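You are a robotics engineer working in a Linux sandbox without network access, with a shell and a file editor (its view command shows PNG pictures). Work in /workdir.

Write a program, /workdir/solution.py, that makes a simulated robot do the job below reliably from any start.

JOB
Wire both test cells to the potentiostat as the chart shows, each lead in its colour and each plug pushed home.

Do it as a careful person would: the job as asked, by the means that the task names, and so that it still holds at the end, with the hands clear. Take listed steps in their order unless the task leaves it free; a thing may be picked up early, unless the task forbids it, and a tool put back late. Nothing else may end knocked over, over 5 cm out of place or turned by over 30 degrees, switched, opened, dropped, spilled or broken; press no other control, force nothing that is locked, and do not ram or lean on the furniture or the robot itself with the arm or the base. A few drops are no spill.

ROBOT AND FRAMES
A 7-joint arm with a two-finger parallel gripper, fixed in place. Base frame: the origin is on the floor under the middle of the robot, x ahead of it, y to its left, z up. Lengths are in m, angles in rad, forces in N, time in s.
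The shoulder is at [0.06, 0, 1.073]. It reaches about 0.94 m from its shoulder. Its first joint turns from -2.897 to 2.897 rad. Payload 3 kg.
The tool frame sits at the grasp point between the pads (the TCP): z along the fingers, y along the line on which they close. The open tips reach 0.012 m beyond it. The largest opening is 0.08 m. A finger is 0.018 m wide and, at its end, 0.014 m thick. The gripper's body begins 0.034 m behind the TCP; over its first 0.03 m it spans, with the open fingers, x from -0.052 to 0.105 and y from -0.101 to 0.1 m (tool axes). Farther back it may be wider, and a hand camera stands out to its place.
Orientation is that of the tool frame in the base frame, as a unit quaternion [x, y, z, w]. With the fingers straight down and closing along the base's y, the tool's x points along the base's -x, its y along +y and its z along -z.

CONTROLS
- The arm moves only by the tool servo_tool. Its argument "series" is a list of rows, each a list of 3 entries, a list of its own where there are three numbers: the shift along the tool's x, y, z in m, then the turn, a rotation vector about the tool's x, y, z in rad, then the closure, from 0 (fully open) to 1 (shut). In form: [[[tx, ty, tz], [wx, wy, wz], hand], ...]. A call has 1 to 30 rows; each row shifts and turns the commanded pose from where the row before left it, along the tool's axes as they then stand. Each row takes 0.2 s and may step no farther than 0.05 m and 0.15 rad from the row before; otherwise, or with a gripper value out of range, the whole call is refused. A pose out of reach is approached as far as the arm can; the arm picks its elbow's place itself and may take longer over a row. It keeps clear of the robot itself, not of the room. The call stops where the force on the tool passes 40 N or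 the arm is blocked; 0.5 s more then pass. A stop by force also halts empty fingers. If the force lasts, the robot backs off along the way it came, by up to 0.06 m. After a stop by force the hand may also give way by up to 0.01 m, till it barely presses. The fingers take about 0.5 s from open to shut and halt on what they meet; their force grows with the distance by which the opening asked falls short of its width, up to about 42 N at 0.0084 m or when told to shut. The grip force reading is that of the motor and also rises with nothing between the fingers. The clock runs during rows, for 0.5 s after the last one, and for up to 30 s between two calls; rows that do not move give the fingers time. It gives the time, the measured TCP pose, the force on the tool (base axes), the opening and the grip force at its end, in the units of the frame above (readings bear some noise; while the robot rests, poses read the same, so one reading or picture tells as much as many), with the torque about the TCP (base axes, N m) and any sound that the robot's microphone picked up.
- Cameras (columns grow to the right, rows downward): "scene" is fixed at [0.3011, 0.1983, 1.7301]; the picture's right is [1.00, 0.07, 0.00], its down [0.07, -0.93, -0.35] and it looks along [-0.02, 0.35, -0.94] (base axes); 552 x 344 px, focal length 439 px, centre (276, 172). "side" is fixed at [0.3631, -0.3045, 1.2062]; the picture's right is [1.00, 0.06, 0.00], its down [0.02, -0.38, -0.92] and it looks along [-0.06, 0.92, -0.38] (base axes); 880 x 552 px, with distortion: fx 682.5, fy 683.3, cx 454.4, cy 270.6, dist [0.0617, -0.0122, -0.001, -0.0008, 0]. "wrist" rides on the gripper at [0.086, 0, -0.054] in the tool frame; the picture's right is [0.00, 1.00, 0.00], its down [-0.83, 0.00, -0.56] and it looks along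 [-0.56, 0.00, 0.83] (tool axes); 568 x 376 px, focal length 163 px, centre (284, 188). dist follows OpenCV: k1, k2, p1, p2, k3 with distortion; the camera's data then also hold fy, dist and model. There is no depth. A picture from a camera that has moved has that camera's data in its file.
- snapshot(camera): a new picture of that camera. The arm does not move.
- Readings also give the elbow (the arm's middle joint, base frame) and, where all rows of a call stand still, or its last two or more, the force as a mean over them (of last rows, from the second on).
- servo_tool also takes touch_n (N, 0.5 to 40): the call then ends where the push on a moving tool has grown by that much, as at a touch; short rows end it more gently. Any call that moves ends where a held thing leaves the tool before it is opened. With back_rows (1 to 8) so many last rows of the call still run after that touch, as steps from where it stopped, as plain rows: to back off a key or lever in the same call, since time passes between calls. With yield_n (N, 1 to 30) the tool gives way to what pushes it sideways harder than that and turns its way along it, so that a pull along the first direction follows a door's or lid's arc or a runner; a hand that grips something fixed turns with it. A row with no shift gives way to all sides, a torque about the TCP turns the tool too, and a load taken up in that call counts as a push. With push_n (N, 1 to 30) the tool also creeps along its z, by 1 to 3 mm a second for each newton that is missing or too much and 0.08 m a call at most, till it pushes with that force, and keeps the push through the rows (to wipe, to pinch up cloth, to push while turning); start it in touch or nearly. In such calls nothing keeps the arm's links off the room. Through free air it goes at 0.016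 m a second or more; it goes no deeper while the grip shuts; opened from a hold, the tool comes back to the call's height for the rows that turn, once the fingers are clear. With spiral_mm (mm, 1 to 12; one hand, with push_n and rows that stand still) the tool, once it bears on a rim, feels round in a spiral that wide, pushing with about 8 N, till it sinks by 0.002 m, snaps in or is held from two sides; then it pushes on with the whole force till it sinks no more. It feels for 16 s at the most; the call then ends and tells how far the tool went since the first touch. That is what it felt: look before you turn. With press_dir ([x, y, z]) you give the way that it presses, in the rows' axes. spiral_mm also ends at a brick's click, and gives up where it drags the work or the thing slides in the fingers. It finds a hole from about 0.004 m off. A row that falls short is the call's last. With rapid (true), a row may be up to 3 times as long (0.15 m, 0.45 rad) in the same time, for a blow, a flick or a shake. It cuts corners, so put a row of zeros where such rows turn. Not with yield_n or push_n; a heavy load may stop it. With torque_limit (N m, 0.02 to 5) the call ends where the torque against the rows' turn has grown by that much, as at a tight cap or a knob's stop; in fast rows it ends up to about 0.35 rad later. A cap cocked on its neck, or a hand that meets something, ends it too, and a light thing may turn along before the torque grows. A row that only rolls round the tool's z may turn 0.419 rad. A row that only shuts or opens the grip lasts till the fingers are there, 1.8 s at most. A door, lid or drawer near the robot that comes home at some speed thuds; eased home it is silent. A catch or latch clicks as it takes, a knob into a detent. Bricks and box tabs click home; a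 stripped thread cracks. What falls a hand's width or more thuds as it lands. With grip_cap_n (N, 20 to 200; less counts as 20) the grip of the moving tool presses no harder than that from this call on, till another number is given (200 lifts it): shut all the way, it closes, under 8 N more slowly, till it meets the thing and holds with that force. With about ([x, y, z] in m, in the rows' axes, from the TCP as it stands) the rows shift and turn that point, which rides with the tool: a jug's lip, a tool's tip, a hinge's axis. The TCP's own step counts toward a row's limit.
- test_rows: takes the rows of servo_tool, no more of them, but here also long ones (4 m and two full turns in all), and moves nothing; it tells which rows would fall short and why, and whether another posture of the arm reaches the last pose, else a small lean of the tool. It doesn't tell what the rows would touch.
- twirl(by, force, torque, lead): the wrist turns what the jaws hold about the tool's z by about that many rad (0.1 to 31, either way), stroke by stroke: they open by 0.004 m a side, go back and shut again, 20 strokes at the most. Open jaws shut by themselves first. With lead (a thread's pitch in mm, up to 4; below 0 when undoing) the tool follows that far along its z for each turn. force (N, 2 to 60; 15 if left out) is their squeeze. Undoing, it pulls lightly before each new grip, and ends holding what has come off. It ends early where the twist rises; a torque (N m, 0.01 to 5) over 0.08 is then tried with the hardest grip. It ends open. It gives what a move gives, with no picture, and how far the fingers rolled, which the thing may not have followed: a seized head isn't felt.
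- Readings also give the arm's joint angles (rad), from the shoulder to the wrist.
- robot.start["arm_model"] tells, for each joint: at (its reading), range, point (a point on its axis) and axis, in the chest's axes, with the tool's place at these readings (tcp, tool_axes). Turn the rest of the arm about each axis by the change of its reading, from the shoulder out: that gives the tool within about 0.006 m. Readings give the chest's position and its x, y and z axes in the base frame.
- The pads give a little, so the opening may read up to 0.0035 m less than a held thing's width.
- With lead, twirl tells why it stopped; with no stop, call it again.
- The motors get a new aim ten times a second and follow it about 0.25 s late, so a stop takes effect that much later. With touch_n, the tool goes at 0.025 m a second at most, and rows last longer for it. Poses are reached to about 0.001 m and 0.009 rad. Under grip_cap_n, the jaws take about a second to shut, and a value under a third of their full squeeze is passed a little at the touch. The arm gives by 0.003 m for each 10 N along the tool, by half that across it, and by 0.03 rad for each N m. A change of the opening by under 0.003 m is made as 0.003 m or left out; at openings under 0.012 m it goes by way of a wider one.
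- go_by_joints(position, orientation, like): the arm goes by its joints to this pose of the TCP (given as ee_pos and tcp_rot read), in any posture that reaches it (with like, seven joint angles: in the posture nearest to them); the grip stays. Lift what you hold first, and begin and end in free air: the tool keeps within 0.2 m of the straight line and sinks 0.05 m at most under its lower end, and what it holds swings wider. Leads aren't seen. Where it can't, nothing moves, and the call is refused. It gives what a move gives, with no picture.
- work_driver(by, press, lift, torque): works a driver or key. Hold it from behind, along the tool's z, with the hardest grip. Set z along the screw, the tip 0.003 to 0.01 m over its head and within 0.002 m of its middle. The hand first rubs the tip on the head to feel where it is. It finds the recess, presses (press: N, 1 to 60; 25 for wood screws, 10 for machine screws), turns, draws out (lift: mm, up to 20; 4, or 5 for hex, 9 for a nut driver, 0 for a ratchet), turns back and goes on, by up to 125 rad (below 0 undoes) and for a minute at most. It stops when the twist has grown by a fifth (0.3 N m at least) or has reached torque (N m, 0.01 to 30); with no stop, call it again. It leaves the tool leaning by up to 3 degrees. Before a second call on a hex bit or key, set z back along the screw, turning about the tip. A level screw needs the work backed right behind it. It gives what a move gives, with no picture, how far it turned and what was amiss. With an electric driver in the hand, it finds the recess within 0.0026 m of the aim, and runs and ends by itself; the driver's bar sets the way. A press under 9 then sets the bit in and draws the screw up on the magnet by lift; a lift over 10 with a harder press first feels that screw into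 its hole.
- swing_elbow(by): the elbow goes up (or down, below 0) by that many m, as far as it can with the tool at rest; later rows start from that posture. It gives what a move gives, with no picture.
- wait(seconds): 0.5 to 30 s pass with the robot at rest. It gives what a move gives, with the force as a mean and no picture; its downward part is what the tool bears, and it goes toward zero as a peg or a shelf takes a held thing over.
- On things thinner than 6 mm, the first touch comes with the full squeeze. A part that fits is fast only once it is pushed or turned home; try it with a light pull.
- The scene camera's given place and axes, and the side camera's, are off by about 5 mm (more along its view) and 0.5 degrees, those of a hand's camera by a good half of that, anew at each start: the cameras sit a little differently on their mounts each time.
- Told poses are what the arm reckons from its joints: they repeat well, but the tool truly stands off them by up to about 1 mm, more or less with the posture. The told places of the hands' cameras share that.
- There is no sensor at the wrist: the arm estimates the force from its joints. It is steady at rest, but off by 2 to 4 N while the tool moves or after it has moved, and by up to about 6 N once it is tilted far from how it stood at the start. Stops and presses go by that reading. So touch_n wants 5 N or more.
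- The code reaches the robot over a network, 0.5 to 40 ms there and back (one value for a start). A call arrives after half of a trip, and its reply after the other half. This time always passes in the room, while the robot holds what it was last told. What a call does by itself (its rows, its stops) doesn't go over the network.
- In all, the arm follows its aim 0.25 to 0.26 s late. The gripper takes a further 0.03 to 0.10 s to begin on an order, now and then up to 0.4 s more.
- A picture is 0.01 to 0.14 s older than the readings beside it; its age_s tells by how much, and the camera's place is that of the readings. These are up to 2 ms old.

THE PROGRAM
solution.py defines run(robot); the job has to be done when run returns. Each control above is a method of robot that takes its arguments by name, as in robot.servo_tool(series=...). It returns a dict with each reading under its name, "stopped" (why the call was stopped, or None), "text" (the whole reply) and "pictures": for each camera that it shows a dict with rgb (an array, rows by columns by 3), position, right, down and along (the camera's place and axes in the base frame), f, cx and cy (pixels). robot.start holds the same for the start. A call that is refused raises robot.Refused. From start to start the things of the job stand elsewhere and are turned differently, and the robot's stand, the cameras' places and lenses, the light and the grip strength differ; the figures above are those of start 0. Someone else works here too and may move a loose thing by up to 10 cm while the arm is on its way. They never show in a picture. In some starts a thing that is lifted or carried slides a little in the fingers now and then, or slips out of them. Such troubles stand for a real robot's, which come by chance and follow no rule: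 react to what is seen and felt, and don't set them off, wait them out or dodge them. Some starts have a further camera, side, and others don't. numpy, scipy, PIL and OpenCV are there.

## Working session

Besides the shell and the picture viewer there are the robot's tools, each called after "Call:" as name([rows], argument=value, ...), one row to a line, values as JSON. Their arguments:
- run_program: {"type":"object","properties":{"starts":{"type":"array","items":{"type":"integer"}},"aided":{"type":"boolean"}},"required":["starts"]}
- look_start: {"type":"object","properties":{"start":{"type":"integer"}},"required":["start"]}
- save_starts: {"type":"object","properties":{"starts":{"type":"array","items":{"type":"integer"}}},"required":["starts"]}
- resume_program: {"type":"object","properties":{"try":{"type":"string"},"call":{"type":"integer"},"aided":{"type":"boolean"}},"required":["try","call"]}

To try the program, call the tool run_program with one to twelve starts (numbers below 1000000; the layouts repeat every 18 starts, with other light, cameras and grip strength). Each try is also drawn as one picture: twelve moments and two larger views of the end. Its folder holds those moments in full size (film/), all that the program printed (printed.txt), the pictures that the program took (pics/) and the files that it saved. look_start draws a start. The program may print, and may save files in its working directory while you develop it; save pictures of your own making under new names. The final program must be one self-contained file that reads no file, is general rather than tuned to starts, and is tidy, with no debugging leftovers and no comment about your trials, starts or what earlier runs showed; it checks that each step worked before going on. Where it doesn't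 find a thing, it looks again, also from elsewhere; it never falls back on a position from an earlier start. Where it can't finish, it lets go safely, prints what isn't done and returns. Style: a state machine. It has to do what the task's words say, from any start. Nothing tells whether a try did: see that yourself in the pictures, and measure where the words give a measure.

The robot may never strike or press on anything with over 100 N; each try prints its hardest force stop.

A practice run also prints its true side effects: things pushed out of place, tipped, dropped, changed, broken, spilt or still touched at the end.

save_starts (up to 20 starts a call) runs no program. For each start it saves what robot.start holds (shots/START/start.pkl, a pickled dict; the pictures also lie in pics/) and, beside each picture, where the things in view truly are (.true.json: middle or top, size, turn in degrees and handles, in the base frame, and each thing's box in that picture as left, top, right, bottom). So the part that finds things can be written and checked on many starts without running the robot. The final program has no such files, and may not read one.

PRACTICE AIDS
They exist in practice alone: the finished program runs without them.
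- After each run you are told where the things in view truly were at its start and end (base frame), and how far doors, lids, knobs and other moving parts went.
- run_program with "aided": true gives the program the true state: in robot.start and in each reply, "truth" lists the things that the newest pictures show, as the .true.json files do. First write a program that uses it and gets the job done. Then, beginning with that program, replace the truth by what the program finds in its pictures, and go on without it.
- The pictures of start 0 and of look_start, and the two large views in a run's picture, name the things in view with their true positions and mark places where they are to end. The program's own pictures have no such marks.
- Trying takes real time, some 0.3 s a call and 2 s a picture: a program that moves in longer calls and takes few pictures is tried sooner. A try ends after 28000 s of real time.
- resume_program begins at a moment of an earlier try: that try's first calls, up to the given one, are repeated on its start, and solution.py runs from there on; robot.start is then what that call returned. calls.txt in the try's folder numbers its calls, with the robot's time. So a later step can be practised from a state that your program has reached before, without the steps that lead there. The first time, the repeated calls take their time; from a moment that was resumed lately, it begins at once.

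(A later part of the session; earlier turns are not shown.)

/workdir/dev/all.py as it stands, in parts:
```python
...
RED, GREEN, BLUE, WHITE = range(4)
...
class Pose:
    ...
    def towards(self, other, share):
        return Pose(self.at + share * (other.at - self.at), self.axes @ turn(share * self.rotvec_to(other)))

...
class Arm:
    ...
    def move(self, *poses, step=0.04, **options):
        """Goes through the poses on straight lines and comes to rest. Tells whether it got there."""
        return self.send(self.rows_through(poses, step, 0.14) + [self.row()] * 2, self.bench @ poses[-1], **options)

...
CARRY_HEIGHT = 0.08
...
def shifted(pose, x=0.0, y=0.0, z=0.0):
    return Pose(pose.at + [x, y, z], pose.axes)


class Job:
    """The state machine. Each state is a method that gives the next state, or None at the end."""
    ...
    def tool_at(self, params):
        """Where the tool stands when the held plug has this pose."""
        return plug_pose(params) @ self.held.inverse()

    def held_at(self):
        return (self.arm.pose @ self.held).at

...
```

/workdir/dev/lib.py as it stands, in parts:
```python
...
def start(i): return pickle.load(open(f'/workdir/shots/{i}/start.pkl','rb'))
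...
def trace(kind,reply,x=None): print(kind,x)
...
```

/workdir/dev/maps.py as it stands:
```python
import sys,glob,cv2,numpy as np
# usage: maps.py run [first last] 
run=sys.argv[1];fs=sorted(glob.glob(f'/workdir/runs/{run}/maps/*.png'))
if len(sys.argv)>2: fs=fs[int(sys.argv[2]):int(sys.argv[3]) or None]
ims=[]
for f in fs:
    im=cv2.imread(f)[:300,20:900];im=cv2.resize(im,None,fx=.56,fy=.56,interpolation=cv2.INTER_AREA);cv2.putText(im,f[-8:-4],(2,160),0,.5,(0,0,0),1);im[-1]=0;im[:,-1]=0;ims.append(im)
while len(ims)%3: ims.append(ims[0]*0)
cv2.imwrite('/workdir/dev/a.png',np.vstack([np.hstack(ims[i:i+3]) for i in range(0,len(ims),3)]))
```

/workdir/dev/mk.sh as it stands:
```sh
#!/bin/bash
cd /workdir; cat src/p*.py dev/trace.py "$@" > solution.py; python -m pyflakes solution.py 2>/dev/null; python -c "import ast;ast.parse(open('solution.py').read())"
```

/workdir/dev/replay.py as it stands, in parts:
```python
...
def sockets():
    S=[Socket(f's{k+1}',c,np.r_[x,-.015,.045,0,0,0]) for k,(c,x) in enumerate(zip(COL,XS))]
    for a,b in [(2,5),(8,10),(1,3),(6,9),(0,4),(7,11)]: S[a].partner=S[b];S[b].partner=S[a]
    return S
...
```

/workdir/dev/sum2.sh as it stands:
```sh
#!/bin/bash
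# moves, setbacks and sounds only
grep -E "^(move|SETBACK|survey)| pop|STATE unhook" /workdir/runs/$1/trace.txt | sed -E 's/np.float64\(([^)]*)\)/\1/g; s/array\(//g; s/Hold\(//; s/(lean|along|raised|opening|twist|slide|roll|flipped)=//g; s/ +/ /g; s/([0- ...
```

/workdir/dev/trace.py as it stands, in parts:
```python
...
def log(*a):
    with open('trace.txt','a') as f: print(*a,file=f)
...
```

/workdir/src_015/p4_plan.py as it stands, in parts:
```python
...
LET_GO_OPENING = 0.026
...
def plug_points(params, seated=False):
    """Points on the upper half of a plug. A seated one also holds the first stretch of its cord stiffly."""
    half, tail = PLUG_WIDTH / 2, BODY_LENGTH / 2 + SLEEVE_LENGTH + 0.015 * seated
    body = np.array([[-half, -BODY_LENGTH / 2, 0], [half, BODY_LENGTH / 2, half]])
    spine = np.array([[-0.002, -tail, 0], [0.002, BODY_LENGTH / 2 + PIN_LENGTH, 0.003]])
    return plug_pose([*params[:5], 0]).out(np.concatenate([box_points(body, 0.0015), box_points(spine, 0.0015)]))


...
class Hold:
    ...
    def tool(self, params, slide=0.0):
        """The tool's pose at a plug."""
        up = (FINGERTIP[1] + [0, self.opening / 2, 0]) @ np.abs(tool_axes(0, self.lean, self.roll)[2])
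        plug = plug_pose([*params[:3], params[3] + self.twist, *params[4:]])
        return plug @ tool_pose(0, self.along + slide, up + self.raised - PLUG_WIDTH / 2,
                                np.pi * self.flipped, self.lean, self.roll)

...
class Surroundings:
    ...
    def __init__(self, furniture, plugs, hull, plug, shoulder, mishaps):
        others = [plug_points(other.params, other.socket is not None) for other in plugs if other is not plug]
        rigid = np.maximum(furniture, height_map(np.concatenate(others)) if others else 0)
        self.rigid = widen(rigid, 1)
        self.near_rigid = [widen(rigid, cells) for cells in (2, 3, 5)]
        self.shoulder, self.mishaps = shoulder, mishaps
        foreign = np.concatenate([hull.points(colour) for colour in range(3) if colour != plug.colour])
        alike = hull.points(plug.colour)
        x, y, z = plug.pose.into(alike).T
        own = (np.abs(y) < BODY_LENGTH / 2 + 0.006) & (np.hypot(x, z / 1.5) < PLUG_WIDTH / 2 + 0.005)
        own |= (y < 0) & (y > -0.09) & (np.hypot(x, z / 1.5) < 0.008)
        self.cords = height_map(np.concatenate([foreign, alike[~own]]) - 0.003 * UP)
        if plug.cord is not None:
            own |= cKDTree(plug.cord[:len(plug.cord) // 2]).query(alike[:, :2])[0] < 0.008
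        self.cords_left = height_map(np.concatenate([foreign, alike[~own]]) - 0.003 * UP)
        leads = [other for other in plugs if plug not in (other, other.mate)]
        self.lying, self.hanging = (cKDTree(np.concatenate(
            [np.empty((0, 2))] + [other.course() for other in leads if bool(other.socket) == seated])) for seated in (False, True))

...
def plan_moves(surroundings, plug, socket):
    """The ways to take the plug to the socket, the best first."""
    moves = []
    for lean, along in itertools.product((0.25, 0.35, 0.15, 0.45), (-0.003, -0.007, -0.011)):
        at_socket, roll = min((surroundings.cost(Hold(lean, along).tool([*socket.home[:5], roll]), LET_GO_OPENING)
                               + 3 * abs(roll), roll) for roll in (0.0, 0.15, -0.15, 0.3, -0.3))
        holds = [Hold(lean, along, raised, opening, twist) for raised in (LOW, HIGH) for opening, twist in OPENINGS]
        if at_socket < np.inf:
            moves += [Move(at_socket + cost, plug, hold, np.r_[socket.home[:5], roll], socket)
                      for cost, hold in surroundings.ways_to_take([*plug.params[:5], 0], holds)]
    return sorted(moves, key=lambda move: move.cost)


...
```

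```bash
cd /workdir/dev; cat >> t21.py <<'EOF'
print()
for a in (-.003,-.007,-.011):
  for tw in (0,.2,.4):
    R=np.array([r[7] for r in rows if r[2]==a and abs(r[4])==tw and r[7]==r[7]])
    if len(R): print(a,tw,len(R),np.percentile(R-.003,[0,25,50,75,100])*1e3)
EOF
python t21.py | tail -9; cd ..; dev/sum2.sh 015_start32 150; dev/sum2.sh 015_start31 150 | grep -B1 SETBACK;  dev/sum2.sh 015_start28 150 | grep -B1 SETBACK; cd dev; python maps.py 015_start32 6 30
```

```text
-0.003 0 79 [-3.9018 -1.3746 -0.4456  0.2597  1.3735]
-0.003 0.2 33 [-2.8889 -0.9738 -0.1786  0.4593  1.6769]
-0.003 0.4 13 [-4.3731 -3.0151 -1.8898  0.0733  1.7121]
-0.007 0 44 [-2.8095 -1.5152 -0.9387  0.2968 10.6268]
-0.007 0.2 17 [-2.3961 -0.662  -0.1149  1.5206  2.5062]
-0.007 0.4 5 [0.5942 2.1703 3.0521 3.4739 5.1635]
-0.011 0 34 [-3.257  -0.9075 -0.2053  0.6107  3.7668]
-0.011 0.2 15 [-3.3476 -1.7303  0.491   1.559   6.2354]
-0.011 0.4 8 [-0.9968  2.7193  4.9166  5.653   7.309 ]
[30] move ([-0.202, -0.084, 0.008 , 0.125, 'green socket 2', 0.860, 0.25, -0.007, 0.001, 0.03, 0, 0.0, 0.0, False), [-0.265, -0.014, 0.044, 0. )
[69] move ([-0.139, -0.067, 0.008 , -0.546, 'green socket 4', 1.498, 0.35, -0.011, 0.001, 0.03, 0, 0.0, 0.0, False), [-0.12 , -0.015 , 0.045, 0. )
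[108] move ([ 0.277, -0.104 , 0.008 , 0.324, False, 1.461, 0.25, -0.003, 0.001, 0.03, 0, 0.0, 0, False), [ 0.277, -0.16 , 0.008 , 0. )
[144] move ([ 0.089, -0.064, 0.008 , -0.271 , False, 3.076, 0.25, -0.003, 0.001, 0.03, 0, 0.0, 0, False), [ 0.089, -0.12 , 0.008 , 0. )
[178] move ([ 0.218, -0.088, 0.008 , 0.092, 'red socket 11', 0.860, 0.25, -0.007, 0.001, 0.03, 0, 0.0, 0.0, False), [ 0.265, -0.014, 0.045, 0. )
[218] move ([ 0.151, -0.085, 0.008 , 0.594, 'red socket 9', 1.963, 0.25, -0.003, 0.001, 0.03, 0, 0.0, 0.0, False), [ 0.12 , -0.015 , 0.045, 0. )
[257] move ([ 0.098, -0.109, 0.008 , -0.401, 'blue socket 12', 1.260, 0.25, -0.003, 0.001, 0.03, 0, 0.0, 0.0, False), [ 0.305, -0.014, 0.045, 0. )
[296] move ([ 0.111 , -0.104, 0.008 , 0.883, 'TUG', 14.024, 0.05, 0.0, 0.001, 0.016, 0, 0.0, 0.0, False), [ 0.139 , -0.179, 0.008 , 0.883)
SETBACK A plug had to be drawn clear first.
[334] move ([ 0.072, -0.114, 0.008 , 1.072, False, 11.165, 0.42, 0.012, 0.001, 0.04, -0.4, 0.0, 0, False), [ 0.092, -0.1 , 0.008 , 0. )
SETBACK A plug had to be drawn clear first.
[372] move ([ 0.094, -0.095, 0.008 , 0.695, 'blue socket 8', 2.177, 0.25, -0.003, 0.001, 0.023, 0, 0.0, 0.0, False), [ 0.08 , -0.015 , 0.045, 0. )
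[413] move ([ 0.269, -0.153, 0.008 , 0.582, 'green socket 10', 1.345, 0.25, -0.003, 0.001, 0.03, 0, 0.0, 0.0, False), [ 0.225, -0.014, 0.045, 0. )
[452] move ([ 0.331, -0.080, 0.008 , -0.562, 'green socket 7', 4.960, 0.25, -0.011, 0.004, 0.034, 0.2, 0.0, 0.0, False), [ 0.04 , -0.015 , 0.045, 0. )
[493] move ([-0.245, -0.220, 0.008 , -0.502, False, 8.096, 0.05, -0.003, 0.001, 0.03, 0, 0.0, 0, False), [-0.205, -0.18 , 0.008 , 0. )
SETBACK A plug had to be drawn clear first.
[529] move ([-0.206, -0.184, 0.008 , -0.133, False, 6.665, 0.25, -0.003, 0.001, 0.03, 0, 0.0, 0, False), [-0.166, -0.18 , 0.008 , 0. )
SETBACK A plug had to be drawn clear first.
[565] move ([-0.296, -0.189 , 0.008 , 0.178, False, 5.784, 0.25, -0.003, 0.001, 0.03, 0, 0.0, 0, False), [-0.296, -0.16 , 0.008 , 0. )
SETBACK A plug had to be drawn clear first.
[601] move ([-0.296, -0.159, 0.008 , 0.138, False, 5.762, 0.25, -0.003, 0.001, 0.03, 0, 0.0, 0, False), [-0.276, -0.14 , 0.008 , 0. )
SETBACK A plug had to be drawn clear first.
[627] move ([-0.276, -0.140, 0.008 , 0.044, 'red socket 3', 1.315, 0.25, -0.003, 0.001, 0.03, 0, 0.0, 0.0, False), [-0.225, -0.014, 0.044, 0. )
[658] move ([-0.146, -0.186, 0.007, -1.384, -0.092, -0. ]), 'red socket 6', 6.322, 0.25, -0.011, 0.001, 0.04, 0.4, -0.01, 0.0, False), [-0.04 , -0.015
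[691] move ([ 0.034, -0.147, 0.008 , 1.617, False, 13.481, 0.05, 0.026, 0.001, 0.034, 0.2, 0.0, 0, False), [-0.025, -0.14 , 0.008 , 0.9 )
SETBACK A plug had to be drawn clear first.
[717] move ([-0.019, -0.137, 0.008, 1.478, -0.079, 0. ]), 'blue socket 5', 2.310, 0.25, -0.003, 0.001, 0.03, 0, 0.0, 0.0, False), [-0.08 , -0.015 , 0.
[748] move ([ 0.010, -0.219, 0.008 , 2.318, 'blue socket 1', 1.316, 0.15, -0.003, 0.001, 0.03, 0, 0.0, 0.0, False), [-0.305, -0.014, 0.044, 0. )
SETBACK The plug caught on something or slipped.
[776] move ([ 0.303, -0.015, 0.045, -0.059, -0.004 , 0. ]), 'blue socket 1', 6.620, 0.15, -0.003, 0.004, 0.023, 0, 0.0, 0.0, False), [-0.305, -0.014, 
 [788] t1240.7 p[0.582, -0.038, 0.788] F[-0.5, 1.1, 0.3] [-0.26, 1.24, 0.49] gap0.014 pop 
SETBACK The plug caught on something or slipped.
[806] move ([-0.080, -0.015, 0.047, 0.018, 0.235, 0. ]), 'blue socket 12', 10.854, 0.25, -0.011, 0.004, 0.023, 0, -0.05, 0.0, False), [ 0.305, -0.014,
SETBACK The fingers met something on their way.
[841] move ([-0.151, -0.153 , 0.015, 1.018, 0.142, -0. ]), 'blue socket 1', 1.260, 0.25, -0.003, 0.001, 0.03, 0, 0.0, 0.0, False), [-0.305, -0.014, 0.
[882] move ([-0.245, -0.109, 0.008 , 0.520, 'blue socket 12', 6.200, 0.25, -0.007, 0.004, 0.03, 0, -0.05, 0.0, False), [ 0.305, -0.014, 0.045, 0. )
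SETBACK The fingers did not shut on the plug alone.
[908] move ([-0.208, -0.072, 0.012, -0.302, -0.330, 0. ]), 'blue socket 12', 10.436, 0.35, -0.011, 0.001, 0.03, 0, -0.05, 0.0, False), [ 0.305, -0.014
SETBACK The fingers did not shut on the plug alone.
[934] move ([-0.202, -0.074, 0.010, -0.260, -0.129, 0. ]), 'blue socket 12', 11.177, 0.25, -0.003, 0.004, 0.023, 0, -0.04, 0.0, False), [ 0.305, -0.01
SETBACK The fingers did not shut on the plug alone.
[960] move ([-0.184, -0.064, 0.011, -0.512 , -0.280, -0. ]), 'blue socket 12', 13.519, 0.45, -0.011, 0.001, 0.04, 0.4, -0.05, 0.0, False), [ 0.305, -0
SETBACK The plug caught on something or slipped.
[990] move ([-0.057, -0.123, 0.008 , -0.435, 'blue socket 12', 5.586, 0.25, -0.003, 0.001, 0.03, 0, -0.05, 0.0, False), [ 0.305, -0.014, 0.045, 0. )
SETBACK The fingers did not shut on the plug alone.
[1016] move ([-0.021, -0.109, 0.008 , -1.196, 'blue socket 12', 8.542, 0.35, -0.003, 0.004, 0.04, 0.4, -0.04, 0.0, False), [ 0.305, -0.014, 0.045, 0. 
SETBACK The plug caught on something or slipped.
STATE unhook
SETBACK A cord caught on the hand.
[1049] move ([ 0.010, -0.103, 0.008 , -0.488, 'blue socket 12', 4.025, 0.25, -0.003, 0.001, 0.023, 0, 0.0, 0.0, False), [ 0.305, -0.014, 0.045, 0. )
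[1078] 
[230] move ([ 0.312, -0.060, 0.008 , -0.277 , 'green socket 7', 3.011, 0.35, -0.011, 0.001, 0.04, 0.4, 0.0, 0.0, False), [ 0.04 , -0.015 , 0.044, 0. )
SETBACK The plug does not sit in the fingers as it should.
--
[494] move ([-0.338, -0.064, 0.008 , 0.501, 'red socket 6', 8.581, 0.25, -0.011, 0.001, 0.04, -0.4, -0.04, 0.0, False), [-0.04 , -0.015 , 0.044, 0. )
SETBACK The fingers met something on their way.
[517] move ([-0.335 , -0.062, 0.008 , 0.444, 'red socket 6', 10.500, 0.15, -0.011, 0.001, 0.04, -0.4, -0.03, 0.0, False), [-0.04 , -0.015 , 0.044, 0. 
SETBACK The fingers met something on their way.
[542] move ([-0.300, -0.129, 0.008 , 0.486, 'TUG', 11.107, 0.05, 0.0, 0.001, 0.016, 0, 0.0, 0.0, False), [-0.284, -0.208, 0.008 , 0.486)
SETBACK A plug had to be drawn clear first.
[321] move ([ 0.192, -0.168, 0.008 , -0.145, 'TUG', 20.134, 0.05, 0.0, 0.001, 0.016, 0, 0.0, 0.0, False), [ 0.187, -0.248, 0.008 , -0.145)
SETBACK A plug had to be drawn clear first.
[345] move ([ 0.137, -0.093, 0.008 , 0.341, 'blue socket 12', 7.673, 0.35, -0.011, 0.004, 0.03, 0, -0.05, 0.0, False), [ 0.304, -0.015 , 0.045, 0. )
SETBACK The plug did not go in.
```

View /workdir/dev/a.png

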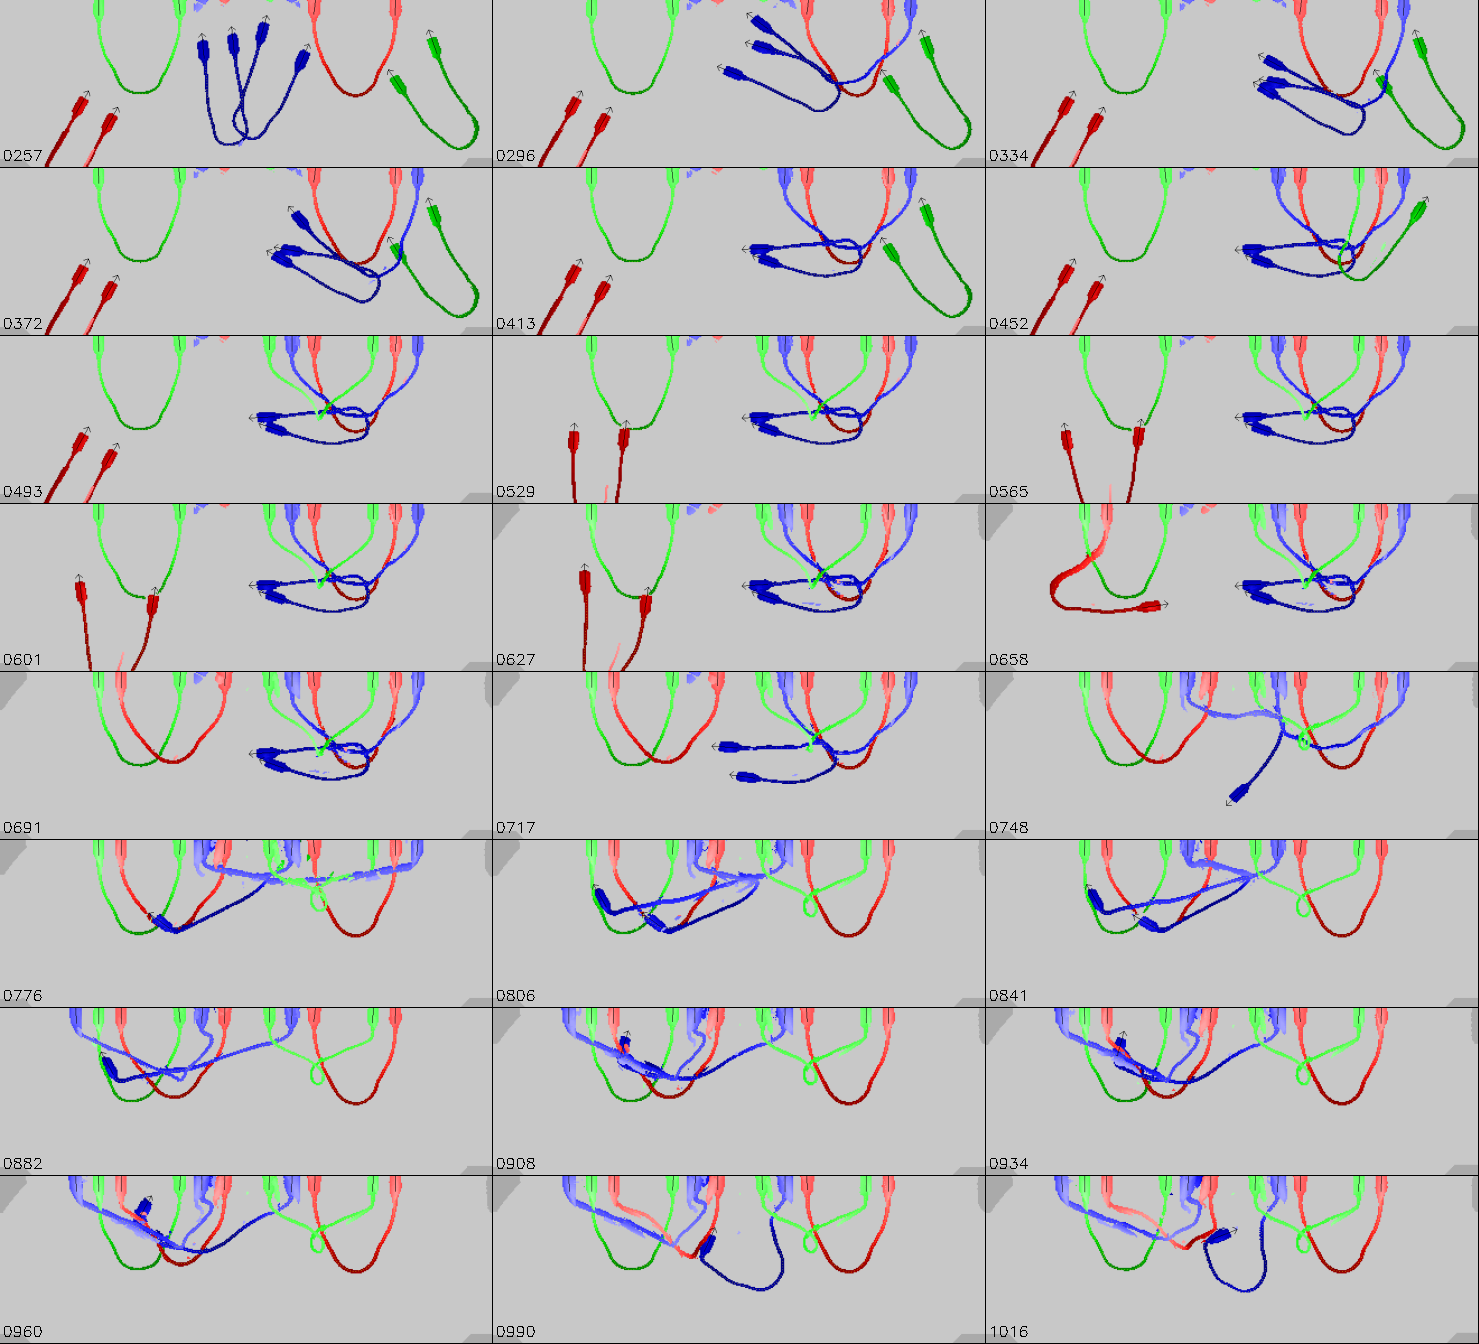

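```bash
cd /workdir && python - <<'EOF'
def sub(path, old, new, count=1):
    s=open(path).read()
    assert s.count(old)==1, (s.count(old), old)
    open(path,'w').write(s.replace(old,new))
P='src/p4_plan.py'
sub(P,'''        others = [plug_points(other.params, other.socket is not None) for other in plugs if other is not plug]
''','''        others = [plug_points(other.socket.home, True) if other.socket and other.socket.clicked
                  else plug_points(other.params, other.socket is not None) for other in plugs if other is not plug]
''')
sub(P,'''.tool([*socket.home[:5], roll]), LET_GO_OPENING)''','''.tool([*socket.home[:5], roll]), 0.023)''')
EOF
cat > dev/e6.py <<'EOF'

def _snap(job,tag):
    for cam in ('side','scene'):
        if cam in job.robot.start['pictures']:
            cv2.imwrite(f'snap_{tag}_{cam}.png',job.robot.snapshot(camera=cam)['pictures'][cam]['rgb'][...,::-1])
def _choose(self):
    if getattr(self,'_did',0): return None
    self._did=1
    k=(int(_os.getcwd().split('start')[-1])//18)%4
    B=sorted([p for p in self.plugs if p.colour==BLUE],key=lambda p:p.at[0]);p=B[k]
    self.task=(p,self.sockets[0 if k<2 else 11],None)
    return self.inspect
def _carry(self):
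    arm, lookout = self.arm, self.lookout()
    B=sorted([p for p in self.plugs if p.colour==BLUE],key=lambda p:p.at[0])
    d,i=cKDTree(B[0].cord).query(B[3].cord);c=B[3].cord[d<0.006].mean(0);log('cross',c)
    clear = shifted(arm.pose, y=min(0, -0.07 - self.held_at()[1]), z=0.004)
    above = shifted(clear, z=CARRY_HEIGHT - self.held_at()[2])
    arm.move(clear,above,touch_n=12)
    for z,s in ((0.2,.6),(0.3,1),(0.36,1),(0.42,1)):
        at=self.move.plug.at[:2]*(1-s)+s*(c+[0,0.05])
        arm.move(self.tool_at([*at,z,0,0,0]),touch_n=12);_snap(self,f'a{z}')
    x=self.move.socket.partner.home[0]*1.25
    arm.move(self.tool_at([x,-0.13,0.42,0,0,0]),touch_n=12);_snap(self,'b')
    top=arm.pose;low=shifted(lookout,y=-0.05)
    for s in (.25,.5,.75,1):
        arm.move(top.towards(low,s),touch_n=12);_snap(self,f'c{s}')
    arm.move(lookout);self.tries=0
    return self.sight
_choose.__name__='choose';_carry.__name__='carry';Job.choose=_choose;Job.carry=_carry
EOF
dev/mk.sh dev/e6.py; ls shots | head -30; for k in 14 32 50; do ls runs/01[45]_start$k/pics | head -4; done
```

```text
0
1
10
11
12
13
14
15
16
17
2
3
4
5
6
7
8
9
000_scene.json
000_scene.png
000_side.json
000_side.png
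000_scene.json
000_scene.png
000_side.json
000_side.png
000_scene.json
000_scene.png
000_side.json
000_side.png
```

Call:
run_program(starts=[14,32,50,68], aided=true)

```text
start 14: the program ran to its end; ended at 134 s after 100 calls; force stops 0; side effects: none; picture: runs/016_start14/film.png
truly, at the start (base frame, m): green lead middle [0.441, 0.424, 0.739]; green plug middle [0.544, 0.468, 0.743], turned -83.0 degrees; green plug middle [0.551, 0.408, 0.743], turned -83.0 degrees; blue lead middle [0.434, 0.301, 0.74]; blue plug middle [0.535, 0.343, 0.743], turned -84.0 degrees; blue plug middle [0.547, 0.289, 0.743], turned -83.0 degrees; red lead middle [0.327, 0.588, 0.738]; red plug middle [0.436, 0.561, 0.743], turned -119.0 degrees; red plug middle [0.407, 0.509, 0.743], turned -119.0 degrees; green lead middle [0.431, -0.075, 0.739]; green plug middle [0.523, -0.011, 0.743], turned -71.0 degrees; green plug middle [0.543, -0.068, 0.743], turned -71.0 degrees; blue lead middle [0.461, 0.234, 0.74]; blue plug middle [0.568, 0.237, 0.743], turned -108.0 degrees; blue plug middle [0.563, 0.175, 0.743], turned -105.0 degrees; red lead middle [0.429, 0.066, 0.739]
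truly, at the end (base frame, m): green lead middle [0.441, 0.423, 0.739]; green plug middle [0.544, 0.468, 0.743], turned -83.0 degrees; green plug middle [0.551, 0.408, 0.743], turned -83.0 degrees; blue lead middle [0.451, 0.54, 0.754]; blue plug middle [0.613, 0.57, 0.78], turned -90.0 degrees; blue plug middle [0.406, 0.4, 0.743], turned -164.0 degrees; red lead middle [0.327, 0.588, 0.738]; red plug middle [0.436, 0.561, 0.743], turned -119.0 degrees; red plug middle [0.407, 0.509, 0.743], turned -119.0 degrees; green lead middle [0.431, -0.075, 0.739]; green plug middle [0.523, -0.011, 0.743], turned -71.0 degrees; green plug middle [0.543, -0.068, 0.743], turned -71.0 degrees; blue lead middle [0.404, 0.249, 0.739]; blue plug middle [0.503, 0.246, 0.743], turned -113.0 degrees; blue plug middle [0.514, 0.203, 0.743], turned -103.0 degrees; red lead middle [0.429, 0.066, 0.739]

start 32: the program ran to its end; ended at 132 s after 98 calls; force stops 0; side effects: none; picture: runs/016_start32/film.png
truly, at the start (base frame, m): green lead middle [0.441, 0.424, 0.739]; green plug middle [0.544, 0.468, 0.743], turned -83.0 degrees; green plug middle [0.551, 0.408, 0.743], turned -83.0 degrees; blue lead middle [0.434, 0.301, 0.74]; blue plug middle [0.535, 0.343, 0.743], turned -84.0 degrees; blue plug middle [0.547, 0.289, 0.743], turned -83.0 degrees; red lead middle [0.327, 0.588, 0.738]; red plug middle [0.436, 0.561, 0.743], turned -119.0 degrees; red plug middle [0.407, 0.509, 0.743], turned -119.0 degrees; green lead middle [0.431, -0.075, 0.739]; green plug middle [0.523, -0.011, 0.743], turned -71.0 degrees; green plug middle [0.543, -0.068, 0.743], turned -71.0 degrees; blue lead middle [0.461, 0.234, 0.74]; blue plug middle [0.568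, 0.237, 0.743], turned -108.0 degrees; blue plug middle [0.563, 0.175, 0.743], turned -105.0 degrees; red lead middle [0.429, 0.066, 0.739]
truly, at the end (base frame, m): green lead middle [0.441, 0.424, 0.739]; green plug middle [0.544, 0.468, 0.743], turned -83.0 degrees; green plug middle [0.551, 0.408, 0.743], turned -83.0 degrees; blue lead middle [0.456, 0.523, 0.769]; blue plug middle [0.401, 0.386, 0.748], turned 3.0 degrees; blue plug middle [0.613, 0.57, 0.78], turned -90.0 degrees; red lead middle [0.327, 0.588, 0.738]; red plug middle [0.436, 0.561, 0.743], turned -119.0 degrees; red plug middle [0.407, 0.509, 0.743], turned -119.0 degrees; green lead middle [0.431, -0.075, 0.739]; green plug middle [0.523, -0.011, 0.743], turned -71.0 degrees; green plug middle [0.543, -0.068, 0.743], turned -71.0 degrees; blue lead middle [0.473, 0.264, 0.739]; blue plug middle [0.578, 0.234, 0.743], turned -121.0 degrees; blue plug middle [0.554, 0.185, 0.743], turned -122.0 degrees; red lead middle [0.429, 0.066, 0.739]

start 50: the program ran to its end; ended at 136 s after 100 calls; force stops 0; side effects: none; picture: runs/016_start50/film.png
truly, at the start (base frame, m): green lead middle [0.441, 0.424, 0.739]; green plug middle [0.544, 0.468, 0.743], turned -83.0 degrees; green plug middle [0.551, 0.408, 0.743], turned -83.0 degrees; blue lead middle [0.434, 0.301, 0.74]; blue plug middle [0.535, 0.343, 0.743], turned -84.0 degrees; blue plug middle [0.547, 0.289, 0.743], turned -83.0 degrees; red lead middle [0.327, 0.588, 0.738]; red plug middle [0.436, 0.561, 0.743], turned -119.0 degrees; red plug middle [0.407, 0.509, 0.743], turned -119.0 degrees; green lead middle [0.431, -0.075, 0.739]; green plug middle [0.523, -0.011, 0.743], turned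 -71.0 degrees; green plug middle [0.543, -0.068, 0.743], turned -71.0 degrees; blue lead middle [0.461, 0.234, 0.74]; blue plug middle [0.568, 0.237, 0.743], turned -108.0 degrees; blue plug middle [0.563, 0.175, 0.743], turned -105.0 degrees; red lead middle [0.429, 0.066, 0.739]
truly, at the end (base frame, m): green lead middle [0.441, 0.424, 0.739]; green plug middle [0.544, 0.468, 0.743], turned -83.0 degrees; green plug middle [0.551, 0.408, 0.743], turned -83.0 degrees; blue lead middle [0.448, 0.285, 0.739]; blue plug middle [0.52, 0.366, 0.745], turned 149.0 degrees; blue plug middle [0.534, 0.334, 0.743], turned 106.0 degrees; red lead middle [0.327, 0.588, 0.738]; red plug middle [0.436, 0.561, 0.743], turned -119.0 degrees; red plug middle [0.407, 0.509, 0.743], turned -119.0 degrees; green lead middle [0.431, -0.075, 0.739]; green plug middle [0.523, -0.011, 0.743], turned -71.0 degrees; green plug middle [0.543, -0.068, 0.743], turned -71.0 degrees; blue lead middle [0.477, -0.013, 0.763]; blue plug middle [0.613, -0.04, 0.78], turned -90.0 degrees; blue plug middle [0.427, 0.109, 0.746], turned 18.0 degrees; red lead middle [0.429, 0.066, 0.739]

start 68: the program ran to its end; ended at 134 s after 98 calls; force stops 0; side effects: none; picture: runs/016_start68/film.png
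truly, at the start (base frame, m): green lead middle [0.441, 0.424, 0.739]; green plug middle [0.544, 0.468, 0.743], turned -83.0 degrees; green plug middle [0.551, 0.408, 0.743], turned -83.0 degrees; blue lead middle [0.434, 0.301, 0.74]; blue plug middle [0.535, 0.343, 0.743], turned -84.0 degrees; blue plug middle [0.547, 0.289, 0.743], turned -83.0 degrees; red lead middle [0.327, 0.588, 0.738]; red plug middle [0.436, 0.561, 0.743], turned -119.0 degrees; red plug middle [0.407, 0.509, 0.743], turned -119.0 degrees; green lead middle [0.431, -0.075, 0.739]; green plug middle [0.523, -0.011, 0.743], turned -71.0 degrees; green plug middle [0.543, -0.068, 0.743], turned -71.0 degrees; blue lead middle [0.461, 0.234, 0.74]; blue plug middle [0.568, 0.237, 0.743], turned -108.0 degrees; blue plug middle [0.563, 0.175, 0.743], turned -105.0 degrees; red lead middle [0.429, 0.066, 0.739]
truly, at the end (base frame, m): green lead middle [0.441, 0.424, 0.739]; green plug middle [0.544, 0.468, 0.743], turned -83.0 degrees; green plug middle [0.551, 0.408, 0.743], turned -83.0 degrees; blue lead middle [0.422, 0.296, 0.739]; blue plug middle [0.533, 0.346, 0.743], turned -79.0 degrees; blue plug middle [0.527, 0.257, 0.743], turned -90.0 degrees; red lead middle [0.327, 0.588, 0.738]; red plug middle [0.436, 0.561, 0.743], turned -119.0 degrees; red plug middle [0.407, 0.509, 0.743], turned -119.0 degrees; green lead middle [0.431, -0.075, 0.739]; green plug middle [0.523, -0.011, 0.743], turned -71.0 degrees; green plug middle [0.543, -0.068, 0.743], turned -71.0 degrees; blue lead middle [0.463, -0.003, 0.75]; blue plug middle [0.434, 0.146, 0.743], turned -11.0 degrees; blue plug middle [0.613, -0.04, 0.78], turned -90.0 degrees; red lead middle [0.429, 0.066, 0.739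]
```

```bash
cd /workdir/dev; cat > t22.py <<'EOF'
import glob,cv2,numpy as np
rows=[]
for k in (14,32,50,68):
    r=f'/workdir/runs/016_start{k}'
    ims=[cv2.resize(cv2.imread(f'{r}/snap_{t}_side.png')[:,60:820],(304,221),interpolation=cv2.INTER_AREA) if glob.glob(f'{r}/snap_{t}_side.png') else np.zeros((221,304,3),np.uint8) for t in ('a0.2','a0.3','a0.42','c0.5')]
    m=cv2.resize(cv2.imread(sorted(glob.glob(r+'/maps/*'))[-1])[:400,20:900],(486,221))
    rows.append(np.hstack(ims+[m]))
cv2.imwrite('a.png',np.vstack(rows))
EOF
python t22.py; ls ../runs/016_start68
```

```text
calls.txt
film
film.png
looks
maps
pics
printed.txt
snap_a0.2_scene.png
snap_a0.2_side.png
snap_a0.36_scene.png
snap_a0.36_side.png
snap_a0.3_scene.png
snap_a0.3_side.png
snap_a0.42_scene.png
snap_a0.42_side.png
snap_b_scene.png
snap_b_side.png
snap_c0.25_scene.png
snap_c0.25_side.png
snap_c0.5_scene.png
snap_c0.5_side.png
snap_c0.75_scene.png
snap_c0.75_side.png
snap_c1_scene.png
snap_c1_side.png
solution.py
trace.txt
```

View /workdir/dev/a.png

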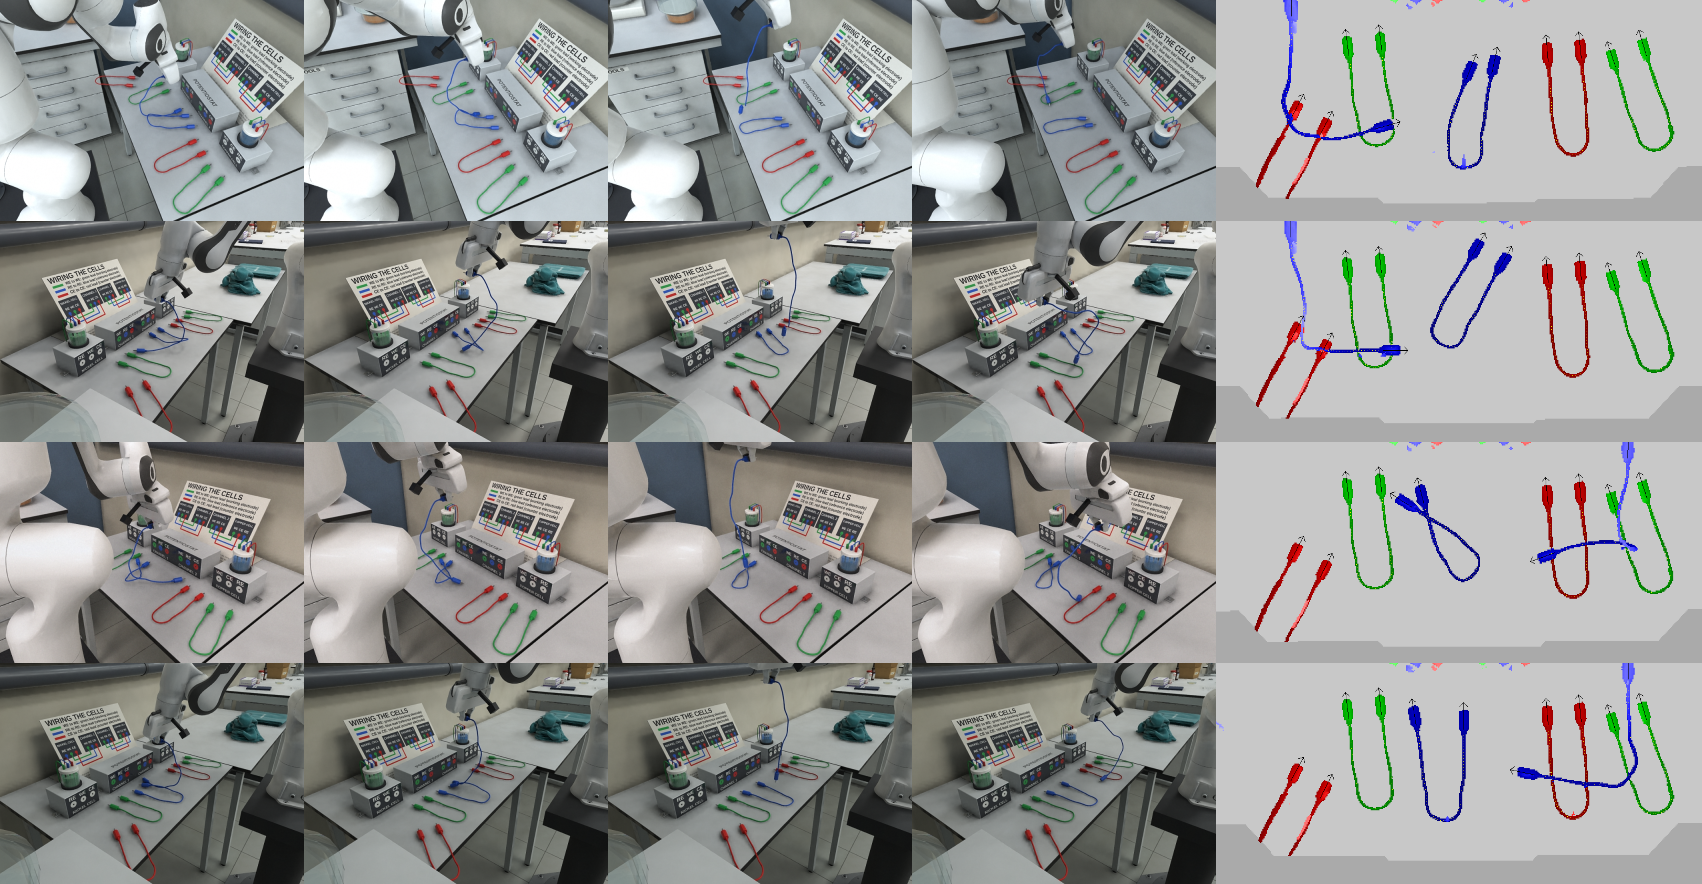

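```bash
cd /workdir/runs; cat > ../dev/seg.sh <<'EOF'
#!/bin/bash
# seg.sh run a b [width]
awk -v a=$2 -v b=$3 '{ if (match($0,/^  \[[0-9]+\]/)) {n=substr($0,4,RLENGTH-4)+0} if (n>=a && n<=b) print }' /workdir/runs/$1/trace.txt | grep -v "^task\|^harm\|^cand\|^  plug\|^test" | sed -E 's/np.float64\(([^)]*)\)/\1/g; s/array\(//g; s/ +/ /g; s/: the force on the tool changed.*//; s/(\.[0-9]{4})[0-9]+/\1/g' | cut -c1-${4:-150}
EOF
chmod +x ../dev/seg.sh; ../dev/seg.sh 015_start28 349 386; echo; ../dev/seg.sh 015_start31 498 507; cd ../dev; python - <<'EOF'
import cv2,numpy as np
ims=[cv2.imread(f'/workdir/runs/{r}/maps/{n:04d}.png')[:330,20:900] for r,n in (('015_start28',321),('015_start28',345),('015_start31',494),('015_start31',542))]
cv2.imwrite('a.png',cv2.resize(np.vstack([np.hstack(ims[:2]),np.hstack(ims[2:])]),None,fx=.8,fy=.8))
EOF
```

```text
 [349] look
refresh ([-0.0004, -0.0003, 0. , 0.0019, -0.017 , 0.0001]), 0.66)
move ([ 0.1375, -0.0937, 0.008 , 0.3413, 0. , 0. ]), 'blue socket 12', 7.6732, Hold(lean=0.35, along=-0.011, raised=0.0045, opening=0.03, twist=0, sli
STATE take
 [350] t607.4 p[0.2941, 0.3766, 0.8088] F[0.6, 2.4, -0.2] [0.93, 2.14, -0.51] gap0.05 
 [351] look
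refresh ([-0.0001, 0.0001, -0. , 0.0091, -0.017 , 0. ]), 0.5)
refresh ([ 0.0001, -0. , 0.0001, -0.0088, -0.0252, 0.0001]), 0.61)
 [352] t608.6 p[0.2941, 0.3767, 0.798] F[-2.4, 2.2, 0.4] [-2.12, 1.97, 0.44] gap0.0299 
 [353] t612.5 p[0.2946, 0.3769, 0.7539] F[-0.1, 0.4, 1.3] [-0.02, 0.49, 1.32] gap0.0299 {'touch_n': 7} 
 [354] t616.8 p[0.3154, 0.4208, 0.7538] F[-0.9, 0.7, 0.5] [-0.99, 0.73, 0.2] gap0.0299 {'touch_n': 7} 
 [355] t617.7 p[0.3154, 0.4208, 0.7537] F[-0.8, 0.5, 0.3] [-0.94, 0.58, 0.46] gap0.0148 
STATE carry
 [356] t628.9 p[0.4263, 0.3573, 0.8255] F[0.6, 1.6, 0.8] [0.39, 1.29, 0.72] gap0.0148 {'touch_n': 12} 
STATE sight
 [357] look
held ([-0.0003, 0.0008, 0.0013, -0.0447, 0.1468, 0.0007]), 0.6226)
STATE insert
 [358] t633.2 p[0.4705, 0.3437, 0.791] F[-0.3, 2.2, 0.6] [-0.16, 2.01, 0.63] gap0.0148 {'touch_n': 8} 
 [359] t635.4 p[0.4772, 0.3504, 0.7901] F[-1.6, 1.2, 1.2] gap0.0148 {'touch_n': 8} stopped in row 8
touch [-0.0003 -0.0145 -0.0011]
 [360] t644.7 p[0.4828, 0.3526, 0.7969] F[-1.6, -1.8, 2.4] [-6.98, -3.65, 0.96] gap0.0148 {'push_n': 20, 'spiral_mm': 4} stopped in row 6: it sank and
 [361] t646.4 p[0.4832, 0.3528, 0.7967] F[-17.9, -14.9, 8.0] [-16.31, -13.73, 7.65] gap0.0148 {'push_n': 24, 'about': [-0.0302, -0.0006, 0.0176]} 
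 [362] t648.1 p[0.4851, 0.3555, 0.7919] F[-19.0, -13.8, 4.2] [-18.78, -13.45, 4.51] gap0.0148 {'push_n': 24, 'about': [-0.0302, -0.0006, 0.0176]} 
 [363] t649.8 p[0.487, 0.3574, 0.7928] F[-16.8, -14.1, -8.6] [-16.65, -13.29, -8.65] gap0.0144 {'push_n': 24, 'about': [-0.0302, -0.0006, 0.0176]} 
pushed (False, [ 0.0017, -0.0044, 0.0002]))
 [364] t651.7 p[0.485, 0.356, 0.7941] F[20.7, 19.4, -17.7] [20.33, 19.51, -17.8] gap0.0144 
 [365] t653.2 p[0.4213, 0.3509, 0.8307] F[0.8, 1.8, 1.0] [0.25, 1.34, 1.01] gap0.0022 
SETBACK The plug did not go in.
STATE put_down
 [366] t654.1 p[0.4213, 0.3509, 0.8307] F[0.6, 1.8, 1.1] [0.66, 1.76, 1.07] gap0.0263 
 [367] t659.0 p[0.4212, 0.3508, 0.8442] F[-0.5, 2.0, -0.2] [-0.5, 1.82, 0.14] gap0.0263 {'touch_n': 7} 
STATE survey
 [368] t660.8 p[0.3738, 0.227, 0.8843] F[-1.7, 1.8, 1.4] [-1.48, 0.83, 0.73] gap0.0799 
 [369] look
 [370] t662.8 p[0.3746, 0.3968, 0.9352] F[-0.4, 1.3, 0.2] [-0.01, 2.34, 0.88] gap0.0799 
 [371] look
 [372] t664.8 p[0.2119, 0.3763, 0.8844] F[0.0, 0.9, 0.9] [-0.58, 1.15, 0.88] gap0.0799 
 [373] look
 [374] t666.8 p[0.0702, 0.517, 0.8851] F[0.5, -0.6, -0.6] [-0.71, 0.95, -0.6] gap0.0799 
 [375] look
 [376] t668.9 p[0.0925, 0.68, 0.9346] F[-0.1, 0.5, -0.2] [-0.14, 1.2, 0.31] gap0.0799 
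 [377] look
 [378] t670.7 p[-0.0559, 0.6595, 0.8839] F[-0.4, 2.5, -0.4] [-0.43, 2.3, -0.29] gap0.0799 
 [379] look
pairs (0, [(377.7, [1149.7, 16.6], [63, 61]), (2253.9, [3712.6, 2221.7], [63, 71]), (2343.9, [13586.2, 2760.5], [63, 7])])
pairs (1, [(-363.3, [9.2, 12.2], [66, 67]), (3012.1, [20130.8, 15403.3], [82, 19]), (3012.8, [14863.7, 20626.7], [82, 19])])
pairs (2, [(-347.1, [5.5, 4.3], [67, 68]), (2523.6, [3813.8, 2568.8], [61, 82]), (2637.1, [12964.7, 4224.5], [81, 13])])
survey [379] real 1074
STATE check
STATE choose
STATE make_room
STATE inspect
 [380] t677.0 p[0.4312, 0.3677, 0.8459] F[-1.1, 1.3, -0.8] [0.03, 0.25, 0.3] gap0.0799 
 [381] look
 [382] t678.6 p[0.4945, 0.3043, 0.8448] F[-1.3, 1.8, 0.2] [-0.72, 1.32, 0.33] gap0.0799 
 [383] look
refresh ([-0.0004, -0.0001, -0.0005, 0.0037, 0.0437, 0.0002]), 0.9)
move ([ 0.3045, -0.0216, 0.0441, -0.0049, 0.0534, -0. ]), 'blue socket 12', 6.3215, Hold(lean=0.25, along=-0.007, raised=0.0015, opening=0.023, twist=
STATE take
 [384] t680.6 p[0.4564, 0.3302, 0.8392] F[0.7, 0.6, 0.2] [1.13, 0.9, 0.3] gap0.05 
 [385] look
refresh ([ 0.0004, -0.0023, 0.0019, -0.01 , -0.0304, 0.0003]), 0.92)
refresh ([-0.0003, 0.0023, -0.0018, 0.0069, 0.0335, 0.0007]), 0.88)
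 [386] t681.8 p[0.456, 0.3301, 0.8284] F[-1.6, 0.8, 0.6] [-1.68, 1.1, 0.49] gap0.023 

 [498] look
refresh ([-0.0003, 0.0003, -0.0003, -0.0062, 0.046 , 0.0002]), 0.89)
move ([-0.3388, -0.0646, 0.008 , 0.5018, 0. , 0. ]), 'red socket 6', 8.5815, Hold(lean=0.25, along=-0.011, raised=0.0015, opening=0.04, twist=-0.4, sl
STATE take
 [499] t863.3 p[-0.0263, 0.7472, 0.8056] F[-0.7, 1.0, 0.5] [-0.39, 0.93, 0.13] gap0.0498 
 [500] look
refresh ([-0.0002, 0.0017, -0.0009, -0.011 , -0.0081, 0.0001]), 0.91)
refresh ([ 0.0002, -0.0016, 0. , 0.0082, -0.0122, 0.0003]), 0.89)
 [501] t864.5 p[-0.026, 0.7476, 0.7956] F[-1.2, 0.2, 1.1] [-1.11, 0.49, 0.77] gap0.0398 
 [502] t868.7 p[-0.0271, 0.7482, 0.7525] F[0.1, -0.3, 4.2] [0.12, -0.39, 4.24] gap0.0398 {'touch_n': 7} 
 [503] t871.6 p[-0.0097, 0.7701, 0.7524] F[1.6, -2.4, 2.5] gap0.0398 {'touch_n': 7} stopped in row 12
 [504] t873.6 p[-0.0268, 0.7482, 0.7535] F[1.0, -0.7, 3.1] [1.13, -0.63, 3.31] gap0.0398 {'touch_n': 7} 
SETBACK The fingers met something on their way.
 [505] t878.4 p[-0.0266, 0.748, 0.8445] F[-1.3, 0.0, -0.4] [-1.12, 0.02, -0.48] gap0.0398 {'touch_n': 7} 
STATE survey
 [506] t879.9 p[-0.0566, 0.6571, 0.8846] F[2.1, 1.1, 0.9] [1.42, 0.14, 0.83] gap0.0798 
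 [507] look
```

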